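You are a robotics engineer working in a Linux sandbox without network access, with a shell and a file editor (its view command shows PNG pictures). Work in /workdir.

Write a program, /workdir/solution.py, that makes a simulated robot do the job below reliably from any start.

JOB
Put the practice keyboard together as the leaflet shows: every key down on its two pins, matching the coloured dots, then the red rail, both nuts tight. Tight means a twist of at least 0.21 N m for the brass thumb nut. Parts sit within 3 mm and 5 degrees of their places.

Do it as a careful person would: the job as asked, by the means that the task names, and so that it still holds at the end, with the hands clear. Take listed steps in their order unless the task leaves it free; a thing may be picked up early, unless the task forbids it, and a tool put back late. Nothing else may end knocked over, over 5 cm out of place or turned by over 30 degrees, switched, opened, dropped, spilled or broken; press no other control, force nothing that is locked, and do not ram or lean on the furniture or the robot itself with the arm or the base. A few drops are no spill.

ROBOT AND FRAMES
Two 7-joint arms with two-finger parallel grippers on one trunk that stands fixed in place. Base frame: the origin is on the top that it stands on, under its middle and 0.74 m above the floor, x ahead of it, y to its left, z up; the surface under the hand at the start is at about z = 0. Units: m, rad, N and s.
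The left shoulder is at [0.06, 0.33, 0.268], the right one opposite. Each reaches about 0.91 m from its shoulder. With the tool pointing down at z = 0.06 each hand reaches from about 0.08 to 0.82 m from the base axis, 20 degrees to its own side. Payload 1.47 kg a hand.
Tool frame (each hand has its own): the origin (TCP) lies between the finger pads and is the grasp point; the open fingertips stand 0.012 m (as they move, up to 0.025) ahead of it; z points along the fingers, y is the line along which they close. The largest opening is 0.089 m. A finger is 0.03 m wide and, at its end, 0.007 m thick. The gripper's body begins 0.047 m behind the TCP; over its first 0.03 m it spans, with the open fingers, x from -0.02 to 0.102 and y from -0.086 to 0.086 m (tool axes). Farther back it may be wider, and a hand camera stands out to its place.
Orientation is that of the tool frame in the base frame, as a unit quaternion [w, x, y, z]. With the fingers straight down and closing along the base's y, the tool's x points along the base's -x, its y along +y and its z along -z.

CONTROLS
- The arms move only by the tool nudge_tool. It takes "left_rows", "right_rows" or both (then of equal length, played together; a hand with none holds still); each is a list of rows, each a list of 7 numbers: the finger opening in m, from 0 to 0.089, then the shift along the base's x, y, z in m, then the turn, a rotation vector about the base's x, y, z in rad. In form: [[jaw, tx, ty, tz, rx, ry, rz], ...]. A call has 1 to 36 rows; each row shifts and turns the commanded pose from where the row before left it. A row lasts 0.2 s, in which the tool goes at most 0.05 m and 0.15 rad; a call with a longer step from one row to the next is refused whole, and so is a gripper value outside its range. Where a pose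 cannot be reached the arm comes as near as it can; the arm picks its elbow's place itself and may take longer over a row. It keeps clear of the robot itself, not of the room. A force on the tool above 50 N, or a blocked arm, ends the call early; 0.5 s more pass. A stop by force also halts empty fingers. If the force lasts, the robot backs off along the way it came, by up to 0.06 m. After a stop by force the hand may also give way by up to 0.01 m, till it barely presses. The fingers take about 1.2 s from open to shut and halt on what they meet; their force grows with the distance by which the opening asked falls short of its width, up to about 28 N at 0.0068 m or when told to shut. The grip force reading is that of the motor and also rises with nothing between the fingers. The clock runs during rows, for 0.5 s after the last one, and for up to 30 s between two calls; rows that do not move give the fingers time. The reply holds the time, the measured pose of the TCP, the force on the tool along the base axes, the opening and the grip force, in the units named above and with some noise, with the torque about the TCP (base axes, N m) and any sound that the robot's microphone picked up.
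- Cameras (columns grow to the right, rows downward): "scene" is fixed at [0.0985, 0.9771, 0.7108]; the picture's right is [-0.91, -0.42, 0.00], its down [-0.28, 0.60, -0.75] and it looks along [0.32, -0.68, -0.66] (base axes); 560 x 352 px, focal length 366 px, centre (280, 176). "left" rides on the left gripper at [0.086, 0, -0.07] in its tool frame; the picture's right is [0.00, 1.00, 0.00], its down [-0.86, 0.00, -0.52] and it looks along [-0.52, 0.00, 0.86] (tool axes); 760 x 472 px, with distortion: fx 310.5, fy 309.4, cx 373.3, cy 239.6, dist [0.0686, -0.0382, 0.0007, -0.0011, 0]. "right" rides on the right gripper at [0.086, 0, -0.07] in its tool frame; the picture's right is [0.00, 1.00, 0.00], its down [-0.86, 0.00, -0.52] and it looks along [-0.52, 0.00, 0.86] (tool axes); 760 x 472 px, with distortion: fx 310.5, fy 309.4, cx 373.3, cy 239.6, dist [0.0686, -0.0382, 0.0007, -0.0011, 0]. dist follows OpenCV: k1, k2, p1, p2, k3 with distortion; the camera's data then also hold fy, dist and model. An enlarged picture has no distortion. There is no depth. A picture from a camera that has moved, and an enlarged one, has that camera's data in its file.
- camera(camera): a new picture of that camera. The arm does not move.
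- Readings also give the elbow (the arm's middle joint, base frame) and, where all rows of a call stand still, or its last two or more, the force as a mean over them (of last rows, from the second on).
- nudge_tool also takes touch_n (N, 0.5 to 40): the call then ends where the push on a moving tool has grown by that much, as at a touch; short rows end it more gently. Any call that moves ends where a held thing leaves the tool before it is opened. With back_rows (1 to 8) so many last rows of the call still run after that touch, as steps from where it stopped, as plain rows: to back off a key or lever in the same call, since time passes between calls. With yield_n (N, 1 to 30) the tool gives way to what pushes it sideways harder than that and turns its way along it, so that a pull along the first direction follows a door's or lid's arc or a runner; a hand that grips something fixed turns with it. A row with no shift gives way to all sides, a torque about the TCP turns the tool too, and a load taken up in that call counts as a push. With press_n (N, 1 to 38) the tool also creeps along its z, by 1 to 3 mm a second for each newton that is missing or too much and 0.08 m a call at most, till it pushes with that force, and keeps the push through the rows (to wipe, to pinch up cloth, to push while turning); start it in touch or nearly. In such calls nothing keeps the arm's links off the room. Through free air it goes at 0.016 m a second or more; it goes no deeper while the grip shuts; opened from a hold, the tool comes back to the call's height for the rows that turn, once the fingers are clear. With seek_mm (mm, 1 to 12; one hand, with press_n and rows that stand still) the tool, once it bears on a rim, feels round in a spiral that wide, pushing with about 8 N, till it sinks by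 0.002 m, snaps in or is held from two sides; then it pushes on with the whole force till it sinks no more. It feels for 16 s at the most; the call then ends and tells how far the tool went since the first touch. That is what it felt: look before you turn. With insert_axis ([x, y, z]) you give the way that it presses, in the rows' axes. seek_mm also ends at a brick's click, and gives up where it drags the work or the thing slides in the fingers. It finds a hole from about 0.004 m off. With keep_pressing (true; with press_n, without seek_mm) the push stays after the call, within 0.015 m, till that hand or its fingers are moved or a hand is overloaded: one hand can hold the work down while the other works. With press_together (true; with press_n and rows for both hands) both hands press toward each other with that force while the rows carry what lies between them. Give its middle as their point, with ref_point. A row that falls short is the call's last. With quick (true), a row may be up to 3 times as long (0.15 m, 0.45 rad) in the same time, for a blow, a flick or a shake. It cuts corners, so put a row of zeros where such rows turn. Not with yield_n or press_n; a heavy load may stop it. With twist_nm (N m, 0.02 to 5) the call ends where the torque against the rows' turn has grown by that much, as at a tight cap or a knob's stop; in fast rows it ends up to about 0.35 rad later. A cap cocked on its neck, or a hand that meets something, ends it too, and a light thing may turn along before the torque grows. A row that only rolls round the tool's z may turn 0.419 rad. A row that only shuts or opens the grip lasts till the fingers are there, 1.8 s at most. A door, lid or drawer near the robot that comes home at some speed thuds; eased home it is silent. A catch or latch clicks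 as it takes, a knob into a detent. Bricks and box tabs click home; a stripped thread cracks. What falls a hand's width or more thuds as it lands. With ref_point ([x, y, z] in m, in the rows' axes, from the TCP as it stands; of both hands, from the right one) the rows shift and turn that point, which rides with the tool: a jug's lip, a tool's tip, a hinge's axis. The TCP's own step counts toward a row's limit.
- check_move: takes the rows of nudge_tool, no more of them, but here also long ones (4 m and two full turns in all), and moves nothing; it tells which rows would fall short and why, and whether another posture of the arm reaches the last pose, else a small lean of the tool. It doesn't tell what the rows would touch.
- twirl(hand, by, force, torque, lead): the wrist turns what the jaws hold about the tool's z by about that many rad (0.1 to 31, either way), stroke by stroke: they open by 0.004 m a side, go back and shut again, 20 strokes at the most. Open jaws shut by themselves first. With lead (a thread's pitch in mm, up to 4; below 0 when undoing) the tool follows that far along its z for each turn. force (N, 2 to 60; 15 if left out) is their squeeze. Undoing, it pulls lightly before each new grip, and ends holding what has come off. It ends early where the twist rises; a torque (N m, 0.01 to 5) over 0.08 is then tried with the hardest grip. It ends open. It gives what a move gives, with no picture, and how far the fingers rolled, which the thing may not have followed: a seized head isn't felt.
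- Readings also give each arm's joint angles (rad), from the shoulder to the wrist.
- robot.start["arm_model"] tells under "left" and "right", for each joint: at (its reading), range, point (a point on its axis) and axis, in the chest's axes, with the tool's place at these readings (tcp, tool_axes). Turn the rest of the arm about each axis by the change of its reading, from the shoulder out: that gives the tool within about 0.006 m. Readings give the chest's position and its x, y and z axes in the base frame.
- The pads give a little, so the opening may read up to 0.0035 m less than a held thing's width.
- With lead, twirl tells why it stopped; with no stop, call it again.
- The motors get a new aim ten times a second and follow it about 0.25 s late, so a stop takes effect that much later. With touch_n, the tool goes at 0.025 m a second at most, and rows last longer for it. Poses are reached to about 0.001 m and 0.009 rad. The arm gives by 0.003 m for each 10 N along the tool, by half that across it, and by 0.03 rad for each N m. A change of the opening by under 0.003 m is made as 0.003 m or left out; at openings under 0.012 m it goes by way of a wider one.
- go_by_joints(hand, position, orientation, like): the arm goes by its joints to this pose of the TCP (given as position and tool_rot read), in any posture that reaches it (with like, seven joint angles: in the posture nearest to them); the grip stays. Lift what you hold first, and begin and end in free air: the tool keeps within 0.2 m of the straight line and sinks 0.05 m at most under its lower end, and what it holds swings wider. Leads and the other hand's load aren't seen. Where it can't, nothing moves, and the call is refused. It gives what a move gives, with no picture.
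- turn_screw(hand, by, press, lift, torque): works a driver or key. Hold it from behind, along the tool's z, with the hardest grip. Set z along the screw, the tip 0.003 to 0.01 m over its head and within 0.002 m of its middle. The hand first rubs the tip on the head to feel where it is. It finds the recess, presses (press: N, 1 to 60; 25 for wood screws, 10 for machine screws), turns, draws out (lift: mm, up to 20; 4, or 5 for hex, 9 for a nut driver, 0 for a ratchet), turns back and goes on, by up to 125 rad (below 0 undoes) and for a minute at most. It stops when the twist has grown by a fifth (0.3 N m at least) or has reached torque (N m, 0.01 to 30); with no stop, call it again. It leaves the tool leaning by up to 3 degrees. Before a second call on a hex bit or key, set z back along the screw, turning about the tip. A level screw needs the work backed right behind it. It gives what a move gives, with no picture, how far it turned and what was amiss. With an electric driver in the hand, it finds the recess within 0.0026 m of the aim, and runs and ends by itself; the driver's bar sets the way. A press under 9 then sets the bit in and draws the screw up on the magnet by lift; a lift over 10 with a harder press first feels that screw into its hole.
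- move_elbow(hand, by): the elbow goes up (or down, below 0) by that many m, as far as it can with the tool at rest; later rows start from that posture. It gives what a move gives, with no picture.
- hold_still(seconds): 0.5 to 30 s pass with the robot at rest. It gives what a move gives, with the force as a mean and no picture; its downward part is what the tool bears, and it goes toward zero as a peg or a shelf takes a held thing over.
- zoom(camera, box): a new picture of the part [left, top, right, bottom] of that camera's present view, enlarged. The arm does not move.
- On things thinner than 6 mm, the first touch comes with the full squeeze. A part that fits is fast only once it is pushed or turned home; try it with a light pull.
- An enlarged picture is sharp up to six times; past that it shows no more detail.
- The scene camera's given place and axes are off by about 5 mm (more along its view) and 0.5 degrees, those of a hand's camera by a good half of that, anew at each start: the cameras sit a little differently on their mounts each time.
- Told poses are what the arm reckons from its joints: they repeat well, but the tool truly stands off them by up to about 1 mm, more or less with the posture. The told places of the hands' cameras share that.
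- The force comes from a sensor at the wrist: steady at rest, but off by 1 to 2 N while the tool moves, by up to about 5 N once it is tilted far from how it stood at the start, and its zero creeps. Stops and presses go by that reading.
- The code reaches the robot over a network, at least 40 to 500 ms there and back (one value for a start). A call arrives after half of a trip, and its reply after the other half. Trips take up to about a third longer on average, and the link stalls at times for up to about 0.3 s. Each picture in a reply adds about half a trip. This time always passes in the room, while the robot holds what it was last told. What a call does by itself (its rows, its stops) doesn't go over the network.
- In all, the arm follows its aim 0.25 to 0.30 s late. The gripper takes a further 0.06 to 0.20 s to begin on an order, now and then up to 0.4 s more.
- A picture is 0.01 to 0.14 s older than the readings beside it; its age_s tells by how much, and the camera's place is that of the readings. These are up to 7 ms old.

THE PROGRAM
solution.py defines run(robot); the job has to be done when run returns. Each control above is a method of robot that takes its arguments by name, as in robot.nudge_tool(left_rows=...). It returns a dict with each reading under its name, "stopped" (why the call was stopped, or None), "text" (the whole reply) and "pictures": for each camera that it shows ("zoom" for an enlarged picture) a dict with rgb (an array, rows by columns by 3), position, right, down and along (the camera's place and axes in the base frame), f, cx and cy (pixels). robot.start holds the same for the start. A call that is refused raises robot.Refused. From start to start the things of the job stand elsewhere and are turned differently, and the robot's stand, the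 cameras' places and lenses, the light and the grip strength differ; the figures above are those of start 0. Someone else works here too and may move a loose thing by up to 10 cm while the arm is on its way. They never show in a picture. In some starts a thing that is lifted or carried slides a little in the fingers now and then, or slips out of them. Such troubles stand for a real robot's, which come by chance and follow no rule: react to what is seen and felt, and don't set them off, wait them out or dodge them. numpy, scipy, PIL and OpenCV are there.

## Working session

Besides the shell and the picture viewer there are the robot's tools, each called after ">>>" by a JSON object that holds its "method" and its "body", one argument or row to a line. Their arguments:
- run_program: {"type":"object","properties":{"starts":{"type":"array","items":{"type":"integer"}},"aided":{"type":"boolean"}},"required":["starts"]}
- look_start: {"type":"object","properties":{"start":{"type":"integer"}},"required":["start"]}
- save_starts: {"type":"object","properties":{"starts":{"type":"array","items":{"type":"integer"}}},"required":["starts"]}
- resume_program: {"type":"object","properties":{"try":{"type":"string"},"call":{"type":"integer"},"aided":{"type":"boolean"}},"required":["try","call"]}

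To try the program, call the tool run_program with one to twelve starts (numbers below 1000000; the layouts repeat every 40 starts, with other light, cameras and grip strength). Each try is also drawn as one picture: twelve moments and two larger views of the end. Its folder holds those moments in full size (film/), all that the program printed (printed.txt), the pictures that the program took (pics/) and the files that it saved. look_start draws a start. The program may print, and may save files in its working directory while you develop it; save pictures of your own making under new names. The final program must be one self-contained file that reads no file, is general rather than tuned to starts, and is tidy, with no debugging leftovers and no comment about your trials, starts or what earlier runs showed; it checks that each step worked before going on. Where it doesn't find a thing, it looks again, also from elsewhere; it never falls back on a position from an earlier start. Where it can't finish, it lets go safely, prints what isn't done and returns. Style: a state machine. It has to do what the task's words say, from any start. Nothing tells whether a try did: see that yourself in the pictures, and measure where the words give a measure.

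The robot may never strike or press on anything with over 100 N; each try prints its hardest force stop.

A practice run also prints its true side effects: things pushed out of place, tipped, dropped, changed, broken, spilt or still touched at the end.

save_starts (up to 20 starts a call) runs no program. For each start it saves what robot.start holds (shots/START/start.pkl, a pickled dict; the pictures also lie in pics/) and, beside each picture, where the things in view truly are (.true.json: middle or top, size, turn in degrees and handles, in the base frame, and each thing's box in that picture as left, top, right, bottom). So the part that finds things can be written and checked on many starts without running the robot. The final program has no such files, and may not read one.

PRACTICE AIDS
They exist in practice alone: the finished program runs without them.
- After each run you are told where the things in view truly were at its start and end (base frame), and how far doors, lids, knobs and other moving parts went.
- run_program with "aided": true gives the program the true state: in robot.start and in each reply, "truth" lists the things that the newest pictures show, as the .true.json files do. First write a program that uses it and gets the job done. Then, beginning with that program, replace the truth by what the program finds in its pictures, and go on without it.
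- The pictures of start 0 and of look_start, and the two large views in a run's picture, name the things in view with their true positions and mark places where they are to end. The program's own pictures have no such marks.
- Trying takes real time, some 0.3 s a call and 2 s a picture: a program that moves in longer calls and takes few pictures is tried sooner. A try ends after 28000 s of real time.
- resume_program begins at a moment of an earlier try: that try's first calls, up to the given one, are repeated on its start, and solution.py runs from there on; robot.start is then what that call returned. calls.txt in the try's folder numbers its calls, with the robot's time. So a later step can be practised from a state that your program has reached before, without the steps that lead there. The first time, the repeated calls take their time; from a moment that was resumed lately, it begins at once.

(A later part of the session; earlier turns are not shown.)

```bash
cd /workdir && cat src/d_arm.py src/e_job.py
```

```text
# ---------------------------------------------------------------- moving

OPEN = 0.089
TOUCH, FIRM = 4.0, 3.0  # N: a rise that counts as a touch, and a reading that is more than noise
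ROW_SHIFT, ROW_TURN, MOST_ROWS = 0.048, 0.145, 36
LEAST_WRIST = -0.6      # the wrist's turn from the arm's bearing lies within one circle from here
ARM_LENGTH, WRIST_HEIGHT, WRIST_OFFSET = 0.632, 0.247, 0.076    # shoulder to wrist; wrist above and beside the TCP
CAMERA_PLACE = np.array([-0.086, 0, 0.07])
HAND_OUTLINE = MM * np.vstack([grid((-105, 40), (-50, 50), 50), grid(0, (-86, 86), 50), grid(0, 0, -25),
                               ring(50, 130), ring(65, 230)])
USUAL_JOINTS = [0.6, -0.6, -0.2, 2.3, -0.1, 1.4]    # all but the last
PARKED_JOINTS = [0.4, -0.9, -0.8, 2.0, -0.6, 1.8, -2.2]     # these leave the other arm the most room
HIGH = 0.37             # above everything on the table
CARRY_HEIGHT, HOVER = 0.17, 0.05
FEET = np.array([0.062, 0.062, 0.047])      # radii of the arms' bases and the trunk
POST_RADIUS = 0.095     # kept round these three posts
FAR_LIMIT = 0.52        # beyond this x, the hand goes no farther out than a move's ends lie


def camera_over(place, yaw, tilt):
    """The hand pose that puts the camera at a place; a tilt of 0.54 looks straight down."""
    return pose(place, yaw, tilt) @ pose(-CAMERA_PLACE)


def backed(hand, distance):
    return hand @ pose((0, 0, distance))


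def approach(hand):
    """The pose from which the hand comes down to another, along its fingers."""
    return backed(hand, max(CARRY_HEIGHT - hand[2, 3], HOVER + 0.04) / hand[2, 2])


def leant(hand, roll):
    """A hand pose, rolled sideways about its fingertips."""
    return backed(backed(hand, -0.021) @ pose(roll=roll), 0.021)


def step_between(a, b):
    return np.r_[b[:3, 3] - a[:3, 3], Rotation.from_matrix(b[:3, :3] @ a[:3, :3].T).as_rotvec()]


def stepped(start, step):
    out = twist(step)
    out[:3, :3], out[:3, 3] = out[:3, :3] @ start[:3, :3], start[:3, 3] + step[:3]
    return out


def line(start, end, pace=ROW_SHIFT):
    """Poses straight from one to another, a row and `pace` apart at most."""
    step = step_between(start, end)
    count = int(max(np.linalg.norm(step[:3]) / pace, np.linalg.norm(step[3:]) / (ROW_TURN + 0.004))) + 1
    return [stepped(start, step * k / count) for k in range(1, count + 1)]


class Halted(Exception):
    """A move through free air did not get to its end."""


class Arm:
    """One arm with its gripper and camera. `aim` is the hand pose last commanded."""

    def __init__(self, robot, name):
        self.robot, self.name, self.reply = robot, name, robot.start
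        self.side = 1 if name == "left" else -1
        shoulders = {hand: np.add(model["point"][0], robot.start["chest position"])[:2]
                     for hand, model in robot.start["arm_model"].items() if hand in ("left", "right")}
        self.shoulder, self.shoulder_height = shoulders[name], robot.start["chest position"][2]
        self.posts = np.array([*shoulders.values(), robot.start["chest position"][:2]])
        self.aim, self.jaw = self.hand, OPEN
        self.mount_error, self.calibrated = np.zeros(6), False
        self.gains = white_balance(robot.camera(camera=name)["pictures"][name])

    def reading(self, name):
        return np.array(self.reply[f"{self.name}_{name}"], float)

    @property
    def hand(self):
        tool = np.eye(4)
        tool[:3, :3] = Rotation.from_quat(np.roll(self.reading("tool_rot"), -1)).as_matrix()
        tool[:3, 3] = self.reading("position")
        return tool @ TOOL_TO_HAND

    @property
    def opening(self):
        return float(self.reading("gripper_width"))

    def look(self):
        picture = self.robot.camera(camera=self.name)["pictures"][self.name]
        return View(picture, self.hand, self.opening, self.mount_error, self.gains)

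    def rows(self, poses):
        return [[self.jaw, *map(float, step_between(a, b))] for a, b in zip([self.aim, *poses], poses)]

    def follow(self, poses, **options):
        """Goes through hand poses, a row each; tells whether the hand got to the last."""
        rows = self.rows([each for a, b in zip([self.aim, *poses], [*poses, poses[-1]]) for each in line(a, b, 0.0495)])
        for first in range(0, len(rows), MOST_ROWS):
            self.reply = self.robot.nudge_tool(**{f"{self.name}_rows": rows[first:first + MOST_ROWS]}, **options)
            cut_short = bool(self.reply["stopped"]) or "out of reach" in self.reply["text"]
            if cut_short:
                break
        miss = step_between(poses[-1], self.hand)
        arrived = not self.reply["stopped"] and np.linalg.norm(miss[:3]) < 0.003 and np.linalg.norm(miss[3:]) < 0.03
        if not cut_short and np.linalg.norm(self.reading("force")) > FIRM:
            self.aim = poses[-1]        # the arm gives under a push, and springs back after it
        else:
            self.aim = stepped(poses[-1], 0.25 * miss) if arrived and not cut_short else self.hand
        return arrived

    def grip(self, opening):
        self.jaw = float(opening)
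        self.follow([self.aim])

    def move(self, target, pace=ROW_SHIFT):
        if not self.follow(line(self.aim, target, pace)):
            raise Halted

    def feel(self, target, pace=0.0025, force=TOUCH):
        """Goes slowly toward a pose till something is touched; returns by how much it fell short."""
        way = line(self.aim, target, pace)
        self.follow(way[:-6][1::2] + way[-6:], touch_n=force)
        return np.linalg.norm(self.hand[:3, 3] - target[:3, 3])

    def stir(self, goal):
        """Presses the held part on the tip under it, and goes round in widening circles till it sinks to a pose."""
        for radius in (0.8, 1.4, 2.0, 2.6, 3.2):
            if self.hand[2, 3] - goal[2, 3] > 0.0025:
                middle = raised(goal, self.aim[2, 3] - goal[2, 3])
                circle = [pose(MM * point) @ middle for point in ring(radius, 0, 12)]
                self.follow([*circle, circle[0], middle], press_n=4)
                self.aim = raised(goal, self.hand[2, 3] - goal[2, 3])

    def withdraw(self, distance=0.04):
        self.move(self.drawn_in(backed(self.aim, distance)), 0.015)

    def rise_to(self, height, pace=ROW_SHIFT):
        """Goes straight up, or aslant and out from among the posts if the robot itself is in the way."""
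        for ahead in (0, max(0.25 - self.aim[0, 3], 0)):
            above = self.drawn_in(pose((ahead, 0, height - self.aim[2, 3])) @ self.aim)
            if self.aim[2, 3] > height - 0.003 or self.follow(line(self.aim, above, pace)):
                return
            if "out of reach" not in self.reply["text"]:
                break
        raise Halted

    def wound_up(self, slack=1.3):
        """Whether the shoulder or the wrist has turned far from its usual posture over many moves."""
        shoulder, _, upper_arm, _, forearm = self.reading("joint angles")[:5]
        return max(abs(shoulder - USUAL_JOINTS[0]), abs(upper_arm) + 0.15, abs(forearm)) > slack

    def take_posture(self, target, joints):
        """Goes to a pose in the posture nearest to some joint angles, if the arm finds a way there."""
        turn = np.roll(Rotation.from_matrix((target @ TOOL_TO_HAND)[:3, :3]).as_quat(), 1)
        with suppress(self.robot.Refused):
            self.reply = self.robot.go_by_joints(hand=self.name, position=target[:3, 3].tolist(),
                                                 orientation=turn.tolist(), like=list(map(float, joints)))
            self.aim = self.hand

    def unwind(self, load=()):
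        """Takes the arm back to its usual posture, if it has wound up.

        A shoulder that has turned over comes back only from farther out, where the upper arm stands upright.
        """
        wrist = np.clip(self.polar(self.aim)[2], 0.5, 5)
        usual, farther = (self.from_polar((reach, -0.3 * self.side, wrist, HIGH, 0, 0)) for reach in (0.29, 0.45))
        for start, end in ((usual, usual), (farther, usual), (farther, farther)):
            if self.wound_up():
                with suppress(Halted):
                    self.rise_to(HIGH - 0.1)
                self.follow(self.route(start, load))
                self.take_posture(end, [*USUAL_JOINTS, wrist - np.pi])

    def polar(self, hand):
        """A hand pose as reach and bearing from the shoulder, wrist turn, height, pitch and roll."""
        away = hand[:2, 3] - self.shoulder
        bearing = np.arctan2(away[1], away[0])
        yaw, pitch, roll = Rotation.from_matrix(hand[:3, :3]).as_euler("ZYX")
        wrist = (self.side * (yaw - bearing) - LEAST_WRIST) % (2 * np.pi) + LEAST_WRIST
        return np.array([np.linalg.norm(away), bearing, wrist, hand[2, 3], pitch, roll])

    def from_polar(self, polar):
        reach, bearing, wrist, height, pitch, roll = polar
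        place = self.shoulder + reach * np.array([np.cos(bearing), np.sin(bearing)])
        return pose((*place, height), bearing + self.side * wrist, pitch, roll)

    def strain(self, hand, shifts=(0, 0, 0)):
        """How near the wrist comes to its stop or to being straight at a hand pose, or at shifted copies of it."""
        away = (hand[:3, 3] + shifts)[..., :2] - self.shoulder
        wrist = (self.side * (heading(hand) - np.arctan2(away[..., 1], away[..., 0])) - LEAST_WRIST) % (2 * np.pi)
        return np.maximum(np.abs(wrist - 3.3) - 2.5, 0) + np.maximum(-unit(away) @ hand[:2, 2] - 0.15, 0)

    def too_far(self, hand):
        x, y, z = apply(inverse(hand), (*self.shoulder, self.shoulder_height))
        return np.hypot(np.hypot(x, y) - WRIST_OFFSET, z - WRIST_HEIGHT) > ARM_LENGTH

    def drawn_in(self, hand):
        """A hand pose, brought as much nearer to the shoulder as the arm's length demands."""
        inward = pose((*0.004 * unit(self.shoulder - hand[:2, 3]), 0))
        for _ in range(100):
            if not self.too_far(hand):
                break
            hand = inward @ hand
        return hand

    def intrusion(self, hand, body=HAND_OUTLINE, far=1.0, berth=0.0):
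        """How deep the hand comes beyond `far` along x, or into the room kept round the posts and the other arm."""
        points, radii = apply(hand, body), POST_RADIUS + berth * (self.posts[:, 1] * self.side < -0.1)
        into_post = (radii - np.linalg.norm(points[:, None, :2] - self.posts, axis=-1)).max(-1)
        beyond = (points[:, 0] - far) * (points[:, 2] < 0.3)
        return max((into_post * (points[:, 2] < 0.42)).max(), beyond.max(), 0)

    def lookout(self, place, yaw, back, height):
        """A hand pose from which the camera looks at a place on the table, as near to the wish as the room allows."""
        def candidate(turn, farther):
            tilt = 0.54 - np.arctan2(back + farther, height)
            hand = pose((*place[:2], 0), yaw + turn) @ camera_over((-back - farther, 0, height), 0, tilt)
            reach, _, wrist = self.polar(hand)[:3]
            awkward = self.intrusion(hand, far=FAR_LIMIT + 0.02, berth=0.045) + max(0.24 - reach, 0)
            awkward += apart(hand, self.drawn_in(hand)) + 0.02 * (wrist < 0.1 or wrist > 5.4)
            return 0.06 * abs(turn) + abs(farther) + 10 * awkward, hand

        options = itertools.product(np.arange(-6, 6) * np.pi / 6, (0, 0.06, 0.12, 0.18))
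        return min((candidate(*option) for option in options), key=lambda entry: entry[0])[1]

    def sweep(self, corners):
        """Hand poses, a row apart, through corners given in polar form."""
        poses = []
        for a, b in zip(corners, corners[1:]):
            reach, bearing, wrist, height, pitch, roll = b - a
            way = np.linalg.norm([reach, bearing * max(a[0], b[0]), height])
            turn = np.linalg.norm([bearing + self.side * wrist, abs(pitch) + abs(roll)])
            count = int(max(way / ROW_SHIFT, turn / ROW_TURN, abs(wrist) / (1.5 * ROW_TURN))) + 1
            poses += [self.from_polar(a + (b - a) * k / count) for k in range(1, count + 1)]
        return poses

    def route(self, target, load=()):
        """A way to a pose that keeps the hand and its load off the robot and the far side of the table."""
        target = self.drawn_in(target)
        start, end = self.polar(self.aim), self.polar(target)
        by_joint = self.reading("joint angles")[6] + np.pi - 0.2
        start[2] = by_joint + wrap(start[2] - by_joint)
        routes = [self.sweep([start, end])]
        for x, y in itertools.product((0.26, 0.32, 0.38), np.linspace(self.aim[1, 3], target[1, 3], 4)):
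            turning = []
            for hand, corner in ((self.aim, start), (target, end)):
                there = self.polar(pose((x, y, max(start[3], end[3])), heading(hand)))
                there[2] = np.clip(corner[2] + wrap(there[2] - corner[2]), LEAST_WRIST, LEAST_WRIST + 2 * np.pi)
                turning.append(there)
            if 0.22 < turning[0][0] < 0.66:
                routes.append(self.sweep([start, *turning, end]))
        body = np.vstack([HAND_OUTLINE, np.reshape(load, (-1, 3))])
        far = max(FAR_LIMIT, apply(self.aim, body)[:, 0].max(), apply(target, body)[:, 0].max())
        return min(routes, key=lambda way: len(way) + 1e5 * sum(self.intrusion(at, body, far, 0.02) ** 2 for at in way))

    def travel(self, target, load=()):
        if not self.follow(self.route(target, load)):
            raise Halted

    def bring(self, target, load):
        """Travels with a load, and does so again from the usual posture if the joints end near their stops."""
        self.travel(target, load)
        if self.wound_up(2.1):
            self.unwind(load)
            self.travel(target, load)

    def can_reach(self, target, lift=0.13):
        """Whether the arm gets down to a pose along the fingers, and from there straight up."""
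        way = self.route(approach(target))
        way = way[(len(way) - 1) % 3::3] + [backed(target, HOVER), target, raised(target, lift)]
        reply = self.robot.check_move(**{f"{self.name}_rows": self.rows(way[-MOST_ROWS:])})
        return "every row is in reach" in reply


# ---------------------------------------------------------------- the job

@dataclass
class Step:
    """One line of the leaflet: a kind of part and its pose in the frame when it is in place."""
    name: str
    kind: str
    seat: np.ndarray
    fitted: bool = False


def leaflet():
    def at(x, y, z, yaw=0.0):
        return pose(np.array([x, y, z]) * MM, yaw)

    steps = [Step(f"white key {note}", note, at(WHITE_PIN_X, y, FELT_Z)) for note, y in zip(NOTES, WHITE_Y)]
    steps += [Step(f"black key {k + 1}", "black", at(BLACK_PIN_X, y, FELT_Z)) for k, y in enumerate(BLACK_Y)]
    steps.append(Step("red rail", "rail", at(STUD_X, 0, CHEEK_Z, np.pi / 2)))
    steps += [Step(f"thumb nut {k + 1}", "nut", at(STUD_X, y, CHEEK_Z + 14)) for k, y in enumerate((STUD_Y, -STUD_Y))]
    return steps


def fitting_places(kind):
    """Where along a part it is gripped to be put in its seat, the best place first.

    Keys are held behind the balance pins and clear of the studs.
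    """
    if kind in ("rail", "nut"):
        return np.arange(-15, -80, -15) * MM if kind == "rail" else np.zeros(1)
    in_frame = np.array([55, 60] if kind in (NOTES[0], NOTES[-1]) else [55, 65, 75, 85])
    return (in_frame - (BLACK_PIN_X if kind == "black" else WHITE_PIN_X)) * MM


def moving_places(kind):
    """Where along a key or the rail it can be gripped just to move it."""
    ends = SHAPES[kind].corners[:, 0]
    return np.linspace(ends.min() + 0.008, ends.max() - 0.008, 18)


@dataclass
class Grasp:
    """A way to hold a part, or to push it with the shut fingers."""
    hand: np.ndarray        # in the part's own frame
    width: float
    lying: np.ndarray = None    # how the part is turned when this hand sets it down
    along: float = 0.0
    quarter: int = 0
    stroke: np.ndarray = None   # of a push, in the base frame


def side_grasp(kind, along, quarter=0, yaw=0.0, pitch=0.0):
    """The grasp at a place along a part, from above its top or some quarter turns round its length."""
    face, skin = pose(roll=quarter * np.pi / 2), SHAPES[kind].skin[:, :3]
    section = apply(inverse(face), skin[np.abs(skin[:, 0] - along) < 0.016])
    (_, left, bottom), (_, right, top) = section.min(0), section.max(0)
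    depth = {"rail": 0.009, "nut": 0.011}.get(kind, 0.008)
    tips = bottom + np.clip(top - bottom - depth, 0.003 + 0.015 * abs(np.sin(pitch)), 0.012)
    hand = backed(face @ pose((along, (left + right) / 2, tips), yaw, pitch), fingertip(right - left))
    return Grasp(hand, right - left, inverse(face), along, quarter)


def turning_grasps(nut):
    """Grasps across the wheel of a nut that lies at a pose, each with what speaks against it.

    The hand leans one way as it takes the nut and the other way as it sets it down, and so
    turns it toward upright. It may lean less toward its camera's side than away from it.
    """
    tilt, width = np.arccos(np.clip(nut[2, 2], -1, 1)), 2 * WHEEL_RADIUS * MM
    ground = apply(nut, SHAPES["nut"].skin[:, :3])[:, 2].min()
    wheel = apply(nut, (0, 0, 0.011))
    wheel[2] = max(wheel[2], ground + 0.008)
    yaws = np.arange(16) * np.pi / 8 if np.sin(tilt) < 0.3 else [np.arctan2(nut[1, 2], nut[0, 2])]
    sides = ((0, -0.52, 0.78), (np.pi, -0.78, 0.52))
    for yaw, (flip, back, forth), off in itertools.product(yaws, sides, range(-9, 10, 3)):
        for lean in np.linspace(back, forth, 6):
            tips = pose(wheel, yaw, lean) @ pose((-off * MM, 0, -0.0035))
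            if apply(tips, grid((-0.015, 0.015), 0, 0))[:, 2].min() > ground + 0.001:
                left = max(tilt - (lean - back), 0)
                hand = inverse(nut) @ backed(tips @ pose(yaw=flip), fingertip(width))
                lying = pose(pitch=left - tilt) @ pose(yaw=-yaw) @ pose(-nut[:3, 3]) @ nut
                yield Grasp(hand, width, lying), 2 * left + 0.02 * abs(off)


def pushes(part, others):
    """Pushes that drive a hemmed-in part lengthwise, till its far end stands free of some points on other things."""
    half = np.ptp(SHAPES[part.kind].corners[:, 0]) / 2
    for way in (0, np.pi):
        track = pose((*part.middle[:2], 0), heading(part.pose) + way)
        ahead = apply(inverse(track), others)[:, :2] - (half, 0)
        free = [far for far in np.arange(0.04, 0.15, 0.01)
                if not within(ahead, (far - 0.04, -0.035), (far + 0.02, 0.035)).any()]
        stances = grid((-np.pi / 2, np.pi / 2), (0, 0.3, -0.3), np.arange(-14, 15, 7) * MM)
        for far, (yaw, lean, aside) in itertools.product(free[:1], stances):
            tips = track @ pose((-half - 0.024, aside, 0.004 + 0.015 * abs(np.sin(lean))), yaw, lean)
            hand = inverse(part.pose) @ backed(tips, fingertip(0))
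            yield Grasp(hand, 0, stroke=(far + 0.01) * track[:3, 0]), far + abs(lean) + 20 * abs(aside)


def gripper_clearance(hand, opening, points):
    """How far the gripper stays from the nearest of some points on other things."""
    inner = opening / 2 / MM
    solids = np.array([     # x from, x to, |y| from, |y| to, lowest z: pads, their backs, links, body, camera
        (-15.5, 15.5, inner, inner + 7.3, -25), (-9, 9, inner, inner + 14, -16.5), (-14, 14, inner, inner + 18, 13),
        (-9, 9, inner, inner + 26, 18), (-9, 9, inner, inner + 38, 26), (-9, 9, inner, inner + 60, 32),
        (-31, 26, 0, 52, 46), (-112, -70, 0, 25, 63)]) * MM
    x, y, z = apply(inverse(hand), points).T[:, :, None]
    outside = np.maximum.reduce([solids[:, 0] - x, x - solids[:, 1], solids[:, 2] - abs(y), abs(y) - solids[:, 3],
                                 solids[:, 4] - z])
    return float(outside.min(initial=0.05))


@dataclass
class Plan:
    """One way to move a part, to its seat or else to a free spot on the table."""
    cost: float
    part: Sighting
    arm: Arm
    grasp: Grasp
    opening: float
    seat: np.ndarray = None     # in the frame
    roll: float = 0.0           # the hand leans away from a high neighbour; the part comes into line as it is gripped

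    @property
    def hand(self):
        return leant(self.part.pose @ self.grasp.hand, self.roll)


# Camera places for the left arm, mirrored for the right: over the table (x, y, yaw),
# and about the frame's middle (x, y, z, yaw, tilt).
LOOKOUTS = [(0.42, 0.13, 0.0), (0.18, 0.09, -0.5), (0.27, 0.28, 0.0), (0.26, 0.47, 0.65), (0.33, 0.5, 1.5)]
STUDY = [(-0.02, 0, 0.27, 0, 0.5), (-0.13, 0.09, 0.27, -0.5, 0.3), (-0.14, 0, 0.22, 0, 0.05),
         (-0.13, -0.09, 0.27, 0.6, 0.3), (0, -0.08, 0.25, 1.57, 0.4), (-0.02, -0.1, 0.2, 1.57, 0),
         (0.04, -0.05, 0.29, 2.5, 0.4)]
MEETING = (0.33, 0, 0.17)   # where one hand passes a part to the other
NEAREST = 0.17          # the wrist's least reach from the shoulder
WRIST = (0, 0, 0.15)

# Spreads for the fits. The pads keep a part parallel to themselves.
IN_HAND = (0.002, 0.001, 0.001, 1e-5, 0.03, 0.008)
RAIL_IN_HAND = (0.002, 0.001, 0.0005, 1e-5, 0.03, 1e-5)
UNCALIBRATED = (0.01, 0.01, 0.005, 0.008, 0.008, 0.08)
STANDING = (0.003, 0.003, 0.0005, 0.001, 0.001, 0.01)
SEATED = (0.001, 0.0003, 0.003, 0.003, 0.03, 0.003)
ROUND_ABOUT = [pose((x * MM, y * MM, 0)) for x, y, _ in grid((-9, 0, 9), (-9, 0, 9), 0)]

BORNE_OUT = 0.15        # least share of a fallen part that the pictures have to bear out; twice that of a nut
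TIGHT, JUST_TIGHT = 0.27, 0.23      # N m; the second is for fingers that slip on the knurl. The job asks for 0.21
PITCH = 0.001
GIVE = 0.00015          # m by which the arm gives sideways for each N
NEAR_ENOUGH = 0.004     # the fingers may stop this short of a grasp
MOST_STROKES, MOST_VISITS, MOST_PLANS = 45, 14, 60

CELL = 0.005
TABLE_X, TABLE_Y = np.arange(0, 0.65, CELL), np.arange(-0.85, 0.9, CELL)
TABLE_CELLS = np.stack(np.meshgrid(TABLE_X, TABLE_Y, 0, indexing="ij"), -1)[:, :, 0]
CLUTTER_HEIGHT = 0.12   # assumed for whatever else stands on the table


def alike(a, b):
    """Whether two hand poses are much the same."""
    return apart(a, b) < 0.009 and np.trace(inverse(a) @ b) > 3.993


def believable(seen):
    return seen.share > 0.7 and seen.colour > (1.25 - seen.share if seen.kind == "nut" else 0.6) and seen.count >= 25


def upturned_nut(views, guess):
    """The nut near a pose on the table, if some pictures show that it lies with its hub up."""
    pairs = [[fit_flat(view, kind, guess) for kind in ("upturned", "nut")] for view in views]
    rows = [(over.share, upright.share, *over.pose[:2, 3]) for over, upright in pairs if over.count > 30]
    share, upright_share, x, y = np.median(rows or np.zeros((1, 4)), axis=0)
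    if share < max(0.65, upright_share - 0.15):
        return None
    return Sighting("nut", pose((x, y, 0.016), 0, np.pi), astray=True)


def confirm_standing(views, part):
    """The part as some pictures show it standing on the table, if they do. A nut may stand either way up."""
    middle, nut = SHAPES[part.kind].middle, part.kind == "nut"
    if (part.pose[2, 2] < 0.9 and part.kind not in ("rail", "nut")) or part.middle[2] > middle[2] + 0.008:
        return None
    guess = pose((*part.middle[:2], 0), heading(part.pose)) @ pose((-middle[0], -middle[1], 0))
    if nut and (upturned := upturned_nut(views, guess)):
        return upturned
    fits = [refit(view, part.kind, guess, reach=7 * MM) for view in views]
    fits = [seen for seen in fits if believable(seen) and seen.share > (0.85 if part.astray else 0.7) - 0.07 * nut]
    return max(fits, key=lambda seen: seen.merit) if len(fits) > (part.astray and nut) else None


def on_cells(points):
    """The table's cells that lie under some points."""
    covered = np.zeros(TABLE_CELLS.shape[:2], bool)
    cells = np.rint((points - TABLE_CELLS[0, 0])[:, :2] / CELL).astype(int)
    covered[tuple(cells[((cells >= 0) & (cells < covered.shape)).all(1)].T)] = True
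    return covered


def key_release(step, held):
    """A key's pose in the frame as it is let go.

    The fingers have to stay above the neighbours, so the key is tilted nose down
    till its front pin has entered as well; it slides the rest down its pins.
    """
    black = step.kind == "black"
    beside = CHEEK_Z if step.kind in (NOTES[0], NOTES[-1]) else FELT_Z + 20
    front = ((BLACK_FRONT_X - BLACK_PIN_X) if black else (WHITE_FRONT_X - WHITE_PIN_X)) * MM
    tip = apply(inverse(held), [-0.015, 0, -fingertip(0)])
    nose = (FELT_Z + 3.5) * MM
    tilt = np.clip(((beside + 1) * MM - tip[2] - nose) / (tip[0] - front), 0, 0.1)
    return pose(step.seat[:3, 3] + (0, 0, nose - FELT_Z * MM - front * tilt), 0, -tilt)


def descent(goal, height, snags, radius, lean=0.0):
    """A part's poses on its way down to a goal, from a height above it.

    Within the ranges of height where it may snag on a tip, it creeps and circles by `radius`.
    It leans lengthwise for most of the way, so that one end meets its tip before the other.
    """
    way = []
    while height > 0:
        circling = radius and any(low < height <= high for low, high in snags)
        phase = len(way) * np.pi / 3
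        circle = radius * circling * np.array([np.cos(phase), np.sin(phase), 0, 0, 0, 5.5 * np.sin(1.4 * phase)])
        way.append(raised(goal, height) @ twist(circle) @ pose(pitch=lean * min(height / 0.012, 1)))
        creep = 0.3 * MM if circling else 4 * MM
        height = max([height - creep] + [high for _, high in snags if high < height])
    return way + [goal]


class State(Enum):
    ORIENT = auto()
    CALIBRATE = auto()
    SURVEY = auto()
    CHOOSE = auto()
    HUNT = auto()
    LOCATE = auto()
    PUSH = auto()
    GRASP = auto()
    HANDOVER = auto()
    SHIFT = auto()
    CARRY = auto()
    LOWER = auto()
    TIGHTEN = auto()
    RELEASE = auto()
    INSPECT = auto()
    RECOVER = auto()
    FINISH = auto()
```

```bash
cd /workdir && sed -n 1,370p src/f_machine.py
```

```text
class Assembly:
    """The state machine. Each state is the method of its name and returns the next state."""

    def __init__(self, robot):
        self.robot = robot
        self.arms = [Arm(robot, "left"), Arm(robot, "right")]
        self.steps = leaflet()
        self.frame = None       # the frame's pose
        self.loose = []         # sightings of the parts that are not fitted yet
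        self.leads = []         # places where a missing part may lie
        self.unfound = Counter()    # the parts that the last survey did not see
        self.viewed = np.zeros(TABLE_CELLS.shape[:2], bool)
        self.bare = np.zeros(TABLE_CELLS.shape[:2], bool)       # where the table's top has been seen
        self.field = None       # the table's cells among which the parts lay at first
        self.foreign = None     # those where other things stand, or the table has ended
        self.arm, self.step, self.plan = self.arms[0], self.steps[0], None
        self.held = None        # the part's pose in the hand, while one is held
        self.screw = None       # the hand's place on a nut that sits on its stud and is not tight yet
        self.placed = False     # whether the step's part has left the hand at its seat and awaits its check
        self.failed = []        # hand poses at which a grasp came to nothing
        self.visits = Counter()

    def run(self):
        state = State.ORIENT
        while state is not State.FINISH and self.visits[state] < MOST_VISITS * (4 if state is State.CHOOSE else 1):
            self.visits[state] += 1
            try:
                state = getattr(self, state.name.lower())()
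            except (Halted, self.robot.Refused):
                state = State.RECOVER
        self.finish()

    # ------------------------------------------------------------ what is where

    def needed(self):
        return Counter(step.kind for step in self.steps if not step.fitted)

    def missing(self):
        return self.needed() - Counter(seen.kind for seen in self.loose)

    def screens(self):
        """What stands in the frame and may hide other things."""
        return [(SHAPES[step.kind], self.frame @ step.seat) for step in self.steps if step.fitted]

    def things(self, but=None):
        """The frame and all parts whose places are known, as (shape, pose)."""
        loose = [(SHAPES[seen.kind], seen.pose) for seen in self.loose if seen is not but]
        return [(SHAPES["frame"], self.frame), *self.screens(), *loose]

    def scenery(self):
        """These things, the table and what else stands there, as rows of a point and a material."""
        other = self.foreign | self.by_robot(0.003)
        columns = (TABLE_CELLS[other][:, None] + grid(0, 0, np.arange(0, CLUTTER_HEIGHT, 0.01))).reshape(-1, 3)
        pieces = [(TABLE_CELLS[~other], MATERIAL_NAMES.index("table")), (columns, MATERIAL_NAMES.index("any"))]
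        pieces += [(apply(where, shape.skin[:, :3]), shape.skin[:, 6]) for shape, where in self.things()]
        return np.vstack([np.c_[points, np.broadcast_to(material, len(points))] for points, material in pieces])

    def obstacles(self, but=None):
        """Points on top of these things."""
        return np.vstack([apply(self.frame, PIN_TIPS), *(shape.roof(where) for shape, where in self.things(but))])

    def in_frame(self, points, margin=0.0):
        return (np.abs(apply(inverse(self.frame), points)[..., :2]) - margin < (0.15, 0.113)).all(-1)

    def by_robot(self, margin):
        """The table's cells under and round the arms' bases and the trunk."""
        return (np.linalg.norm(TABLE_CELLS[..., None, :2] - self.arm.posts, axis=-1) < FEET + margin).any(-1)

    def clutter(self):
        """The cells under whatever else stands on the table."""
        return self.foreign & self.viewed

    def map_table(self):
        """Notes the parts' field, and broad patches where no view has shown the table though no part lies there."""
        points = self.obstacles()
        rightmost, leftmost = points[:, 1].min() - 0.02, points[:, 1].max() + 0.02
        self.field = within(TABLE_CELLS[..., :2], (0, rightmost), (FAR_LIMIT, leftmost))
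        unseen = ~self.bare & (ndimage.distance_transform_edt(~on_cells(points)) * CELL > 0.02)
        unseen = ndimage.binary_closing(unseen, np.ones((5, 5)))
        broad = ndimage.binary_propagation(ndimage.binary_opening(unseen, np.ones((8, 8))), mask=unseen)
        shaded = self.by_robot(0.13) | within(TABLE_CELLS[..., :2], (0, -0.35), (0.25, 0.35))
        self.foreign = (broad | ndimage.binary_closing(broad, np.ones((13, 13)))) & ~shaded

    def take_stock(self, view, kinds, centre=None, radius=0.5):
        """Notes the parts of these kinds that a picture shows on the table, and returns them."""
        bare, shown = view.shows_table(TABLE_CELLS)
        self.viewed |= shown
        self.bare |= bare
        eye, nearer = view.camera[:3, 3], 1 - np.array([[FELT_Z], [STUD_TIP_Z]]) * MM / view.camera[2, 3]
        found = [seen for kind in kinds for seen in detect(view, kind, centre, radius)
                 if believable(seen) and min(arm.polar(seen.pose)[0] for arm in self.arms) < 0.8
                 and not (self.screens() and self.in_frame(eye + nearer * (seen.pose[:3, 3] - eye)).any())]
        for seen in found:
            def same(other):
                near = apart(other.pose, seen.pose) < 0.018
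                return other.kind == seen.kind and (near or seen.kind not in ("black", "nut"))
            if all(other.merit < seen.merit for other in self.loose if same(other)):
                self.loose = [other for other in self.loose if not same(other)] + [seen]
        return found

    def find_missing(self, views, cells, kinds):
        """The best account that a part of one of these kinds gives of what some pictures show over some cells."""
        scenery = self.scenery()
        remainders = [Remainder(view, scenery) for view in views]
        cells = cells & ~self.by_robot(0.008) & ~ndimage.binary_dilation(self.foreign, iterations=3)
        points = (TABLE_CELLS[cells][:, None] + grid(0, 0, np.arange(0.008, 0.11, 0.008))).reshape(-1, 3)
        low = points[:, 2] < 0.035
        found = [find_anyhow(remainders, kind, points[low | self.in_frame(points, 0.1 * (kind != "nut"))])
                 for kind in kinds]
        for seen in found:
            seen.count *= (cells & on_cells(seen.middle[None])).any()
        return max(found, key=lambda seen: seen.count * max(seen.colour, 0))

    def lose(self, part):
        self.loose = [seen for seen in self.loose if seen is not part]
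        self.leads.append(part.middle)

    def holds_part(self):
        return self.arm.jaw == 0 and self.arm.opening > 0.005

    def see_held(self, view):
        """Measures the part in the fingers; tells whether it was seen there."""
        kind, pads = self.plan.part.kind, backed(self.plan.grasp.hand, -0.02)
        slides = [pads @ pose((x * MM, 0, z * MM), 0, pitch) @ inverse(pads)
                  for x, z, pitch in grid((-14, -7, 0, 7, 14), (-4, 0), (-0.15, 0, 0.15))]
        seen = search(view, kind, view.hand @ self.held, slides, RAIL_IN_HAND if kind == "rail" else IN_HAND)
        found = seen.share > 0.5 and seen.ends > 0.4
        if found:
            self.held = inverse(view.hand) @ seen.pose
        return found

    def see_frame(self, view, screens=()):
        """Measures the frame again; tells whether it was seen at or near its last place."""
        screens = [*self.screens(), *screens]
        seen = search(view, "dots", self.frame, ROUND_ABOUT, STANDING, screens, 0.7)
        found = seen.share > 0.6 and seen.count > 60
        if found:
            self.frame = refit(view, "frame", seen.pose, STANDING, 1.5 * MM, screens).pose
        return found

    def find_frame(self):
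        """Looks for the frame from higher up, in case it has been moved."""
        place = apply(self.frame, (DOTS_X * MM, 0.12 * np.cos(2.0 * sum(self.visits.values())), 0))
        self.arm.travel(self.arm.lookout(place, heading(self.arm.aim), 0.06, 0.45), self.load())
        for seen in detect(self.arm.look(), "dots", self.frame[:2, 3], 0.3)[:1]:
            if believable(seen):
                self.frame = flat(seen.pose)

    def load(self):
        return () if self.held is None else apply(self.held, SHAPES[self.plan.part.kind].corners)

    # ------------------------------------------------------------ planning

    def ways(self, part, arm):
        """Grasps of a part, each with the seat that it serves, if any, and what speaks against it."""
        kind, seat = part.kind, self.step.seat
        places = () if part.astray else fitting_places(kind)
        for along in places:
            against = abs(along - places[0])
            if kind == "nut":
                for yaw in np.arange(16) * np.pi / 8:
                    turn = arm.side * np.pi / 2 - heading(self.frame) - yaw
                    yield side_grasp(kind, 0, 0, yaw), seat @ pose(yaw=turn), 0
            elif kind == "rail":
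                for turn in (0, np.pi):
                    yield side_grasp(kind, along), seat @ pose(yaw=turn), against
                    yield side_grasp(kind, -along, 0, np.pi), seat @ pose(yaw=turn), against
            else:
                yield side_grasp(kind, along), seat, against
        if kind == "nut":
            yield from ((grasp, None, 1 + against) for grasp, against in turning_grasps(part.pose))
            return
        for quarter in (0, 1, -1, 2):
            if (part.pose @ pose(roll=quarter * np.pi / 2))[2, 2] < 0.55:
                continue
            for along, yaw, pitch in itertools.product(moving_places(kind), (0, np.pi), (0, 0.25, -0.25, 0.5, -0.5)):
                against = 1 + 3 * abs(along) + abs(pitch) + 0.5 * abs(quarter)
                yield side_grasp(kind, along, quarter, yaw, pitch), None, against
        if part.middle[2] < 0.03 and not self.in_frame(part.middle):
            others = np.vstack([self.obstacles(part), TABLE_CELLS[self.foreign | self.by_robot(0.04)]])
            yield from ((push, None, 3 + against) for push, against in pushes(part, others))

    def plans(self, part, arm):
        """The ways to take a part that are in an arm's reach, with their costs."""
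        points = np.vstack([self.obstacles(part), TABLE_CELLS[::2, ::2].reshape(-1, 3) - (0, 0, 0.003)])
        points, clutter = (points[np.linalg.norm(points[:, :2] - part.middle[:2], axis=1) < 0.26]
                           for points in (points, TABLE_CELLS[self.clutter()] + (0, 0, CLUTTER_HEIGHT)))
        margins = (0.009, 0.006, 0.003) if part.astray else (0.006, 0.002) if part.kind == "nut" else (0.0035, 0.002)
        if part.kind == "nut" and (self.by_robot(0.03) & on_cells(part.middle[None])).any():
            margins = (0.03,)       # wide open, the fingers pass on either side of the post
        stances = [(margin, 0, 100 * (margins[0] - margin)) for margin in margins]
        if part.kind != "nut":
            stances += [(0.003, roll, stances[-1][2] + 2 * abs(roll)) for roll in (0.1, -0.1, 0.2, -0.2)]
        for grasp, seat, cost in self.ways(part, arm):
            hand = part.pose @ grasp.hand
            reach = onward = np.linalg.norm(apply(hand, WRIST)[:2] - arm.shoulder)
            if seat is None:
                cost += 0.5 * arm.strain(hand)
            else:
                pick, place = arm.polar(hand), arm.polar(self.frame @ seat @ grasp.hand)
                onward = place[0]
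                cost += 0.02 * abs(pick[2] - place[2]) + 0.02 * abs(place[2] - np.pi)
                if arm.too_far(self.frame @ seat @ grasp.hand):
                    continue
            if reach < NEAREST or hand[2, 2] < 0.6 or arm.too_far(hand) or arm.too_far(backed(hand, HOVER)):
                continue
            cost += max(reach, onward) + 2 * max(0.26 - reach, 0) + 2 * (1 - hand[2, 2])
            cost += 100 * max(arm.intrusion(hand), arm.intrusion(approach(hand)))
            for margin, roll, against in stances if grasp.width else [(0, 0, 0)]:
                plan = Plan(cost + against, part, arm, grasp, grasp.width + 2 * margin, seat, roll)
                way = [plan.hand] if grasp.width else line(hand, pose(grasp.stroke) @ hand, 0.02) + [hand]
                room = min(gripper_clearance(there, plan.opening, points) for there in way)
                plan.cost += 20 * max(0.006 - room, 0) + 1000 * min(max(0.0015 - room, 0), 0.006)
                plan.cost += 150 * min(max(-gripper_clearance(plan.hand, plan.opening, clutter), 0), 0.02)
                plan.cost += 2 * sum(alike(other, plan.hand) for other in self.failed)
                yield plan
                if room > 0.003:
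                    break

    def best_plan(self, parts, arms):
        """The cheapest plan that an arm can carry out; that arm is given the room for it."""
        plans = [plan for part in parts for arm in arms for plan in self.plans(part, arm)]
        tried = []
        for plan in sorted(plans, key=lambda plan: plan.cost):
            if len(tried) == MOST_PLANS:
                break
            if any(other.arm is plan.arm and alike(other.hand, plan.hand) for other in tried):
                continue
            tried.append(plan)
            self.use(plan.arm)
            plan.arm.jaw = plan.opening
            from_posts = np.linalg.norm(plan.arm.posts - plan.hand[:2, 3], axis=1).min()
            easy = from_posts > 0.27 and plan.arm.polar(plan.hand)[0] < 0.6 and plan.hand[2, 2] > 0.99
            if easy or plan.arm.can_reach(plan.hand, 0.13 * (plan.part.kind != "nut")):
                return plan
        return None

    def free_spot(self, hand):
        """A pose on the table for the held part, with room round it and in easy reach of the hand that holds it so."""
        free = self.field & self.bare & ~on_cells(self.obstacles()) & ~self.by_robot(0.04)
        room = ndimage.distance_transform_edt(np.pad(free, 1))[1:-1, 1:-1] * CELL
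        room = np.minimum(room, ndimage.distance_transform_edt(~self.clutter()) * CELL / 3)
        fitter = min(self.arms, key=lambda other: other.polar(self.frame @ self.step.seat)[0])
        places, spots = TABLE_CELLS[::2, ::2].reshape(-1, 3), []
        gripper = apply(hand, MM * np.array(grid((-112, -70), (-25, 25), 63) + grid((-15, 15), (-30, 30), -25)))
        outline = np.vstack([SHAPES[self.plan.part.kind].corners, gripper[gripper[:, 2] < 0.09]])
        for yaw in heading(self.frame) + np.arange(12) * np.pi / 6:
            turned = pose(yaw=yaw)
            under = (places[:, None] + apply(turned, outline) - TABLE_CELLS[0, 0]) / CELL
            least = ndimage.map_coordinates(room, [under[..., 0], under[..., 1]], order=0).min(1)
            cost = 30 * np.maximum(0.03 - least, 0) + 0.03 * abs(wrap(yaw - heading(self.frame)))
            cost += 0.3 * np.linalg.norm(places[:, :2] - self.frame[:2, 3], axis=1)
            cost += self.arm.strain(turned @ hand, places)
            for user, wrist in ((self.arm, apply(turned @ hand, WRIST)), (fitter, np.zeros(3))):
                reach = np.linalg.norm((places + wrist)[:, :2] - user.shoulder, axis=1)
                from_posts = np.linalg.norm((places + wrist)[:, None, :2] - user.posts, axis=-1).min(1)
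                cost += 20 * np.maximum(np.abs(reach - 0.44) - 0.19, 0) + 20 * np.maximum(0.21 - from_posts, 0)
            spots.append((cost.min(), pose(places[cost.argmin()], yaw)))
        spots = [spot for _, spot in sorted(spots, key=lambda entry: entry[0])]
        untried = [spot for spot in spots if not any(alike(other, spot @ hand) for other in self.failed)]
        return next((spot for spot in untried[:6] if self.arm.can_reach(spot @ hand)), (untried + spots)[0])

    def release_pose(self):
        """The held part's pose in the frame as it is let go."""
        if self.step.kind == "nut":
            return raised(self.plan.seat, 0.004)
        return self.plan.seat if self.step.kind == "rail" else key_release(self.step, self.held)

    # ------------------------------------------------------------ small actions

    def park(self, arm):
        parked = pose((0.25, 0.62 * arm.side, HIGH), 1.3 * arm.side)
        if np.linalg.norm(arm.aim[:3, 3] - parked[:3, 3]) > 0.02:
            arm.rise_to(HIGH - 0.1)
            arm.unwind()
            arm.rise_to(HIGH)
            arm.travel(parked)
            arm.take_posture(parked, PARKED_JOINTS)

    def use(self, arm):
        """Makes room for one arm by parking the other at its own side."""
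        for self.arm in self.arms:
            if self.arm is not arm:
                self.park(self.arm)
        self.arm = arm

    def let_go(self):
        self.held = None
        self.arm.grip(self.arm.opening + 0.006)

    def adopt(self, plan):
        """Returns the state that begins to carry out a plan."""
        self.plan = plan
        return State.GRASP if plan.grasp.width else State.PUSH

    def lift(self):
        """Takes the held part up, clear of the things on the table; a nut goes back the way the hand came."""
        if self.plan.part.kind == "nut" and self.arm.aim[2, 3] < CARRY_HEIGHT - 0.04:
            self.arm.move(self.arm.drawn_in(approach(self.arm.aim)))
        lowest = apply(self.arm.aim, self.load())[:, 2].min()
        self.arm.rise_to(max(CARRY_HEIGHT, self.arm.aim[2, 3] + 0.11 - lowest))

    def panorama(self):
        """Yields pictures of the whole table, each time from slightly different places."""
        aside = 0.03 * np.sin(2.0 * (self.visits[State.ORIENT] + self.visits[State.SURVEY] - 1))
        for arm in self.arms:
            arm.jaw = OPEN
            arm.rise_to(HIGH)
        for arm in sorted(self.arms, key=lambda arm: arm is not self.arm):
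            self.use(arm)
            arm.unwind()
            for x, y, yaw in LOOKOUTS:
                arm.follow(arm.route(camera_over((x + abs(aside), (y + aside) * arm.side, 0.46), yaw * arm.side, 0.3)))
                yield arm.look()

    def circle(self, place, back, height):
        """Pictures of a place from four sides."""
        self.use(min(self.arms, key=lambda arm: abs(np.linalg.norm(place[:2] - arm.shoulder) - 0.42)))
        arm, views = self.arm, []
        arm.jaw = OPEN
        arm.unwind()
        turns = 0.7 + 0.25 * np.sin(2.0 * self.visits[State.HUNT]) + np.arange(4) * 1.45
        for turn in turns[::-1] if arm.polar(arm.aim)[2] > np.pi else turns:
            arm.follow(arm.route(arm.lookout(place, arm.polar(pose(place))[1] + turn * arm.side, back, height)))
            views.append(arm.look())
        return views

    def examine(self, views, place):
        """Settles what lies round a place, from several pictures of it."""
        near = [seen for seen in self.loose if np.linalg.norm((seen.middle - place)[:2]) < 0.2]
        self.loose = [seen for seen in self.loose if seen not in near]
        self.loose += filter(None, (confirm_standing(views, seen) for seen in near))
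        cells = np.linalg.norm((TABLE_CELLS - place)[..., :2], axis=-1) < 0.22
        while self.missing():
            seen = self.find_missing(views, cells, self.missing())
            if seen.colour < BORNE_OUT * (1 + (seen.kind == "nut")) or seen.count < 0.07 * len(SHAPES[seen.kind].skin):
                break
            self.loose.append(confirm_standing(views, seen) or seen)

    # ------------------------------------------------------------ states

    def orient(self):
        """Looks for the frame, by its row of coloured dots."""
        for view in self.panorama():
            for seen in filter(believable, detect(view, "dots")):
                self.frame = flat(seen.pose)
                return State.CALIBRATE
        return State.ORIENT

    def calibrate(self):
        """Finds how each camera sits on its hand, from the frame seen under several turns."""
        for arm in self.arms:
            if arm.calibrated:
                continue
            self.use(arm)
            arm.unwind()
            views, frames = [], {}
            for x, y, z, yaw, tilt in STUDY:
                arm.follow(arm.route(pose(self.frame[:3, 3]) @ camera_over((x, y * arm.side, z), yaw * arm.side, tilt)))
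                views.append(view := arm.look())
                dots = detect(view, "dots", self.frame[:2, 3], 0.2)
                guess = next((seen.pose for seen in dots if seen.colour > 0.6), self.frame)
                seen = search(view, "frame", flat(guess), ROUND_ABOUT, UNCALIBRATED, enough=0.72)
                if seen.share > 0.6:
                    self.frame = frames[view] = refit(view, "frame", seen.pose, UNCALIBRATED).pose
            if len(frames) < 3:
                return State.ORIENT
            mount_error, frame, share = find_mount_error(views, frames)
            if share < 0.6:
                return State.ORIENT
```

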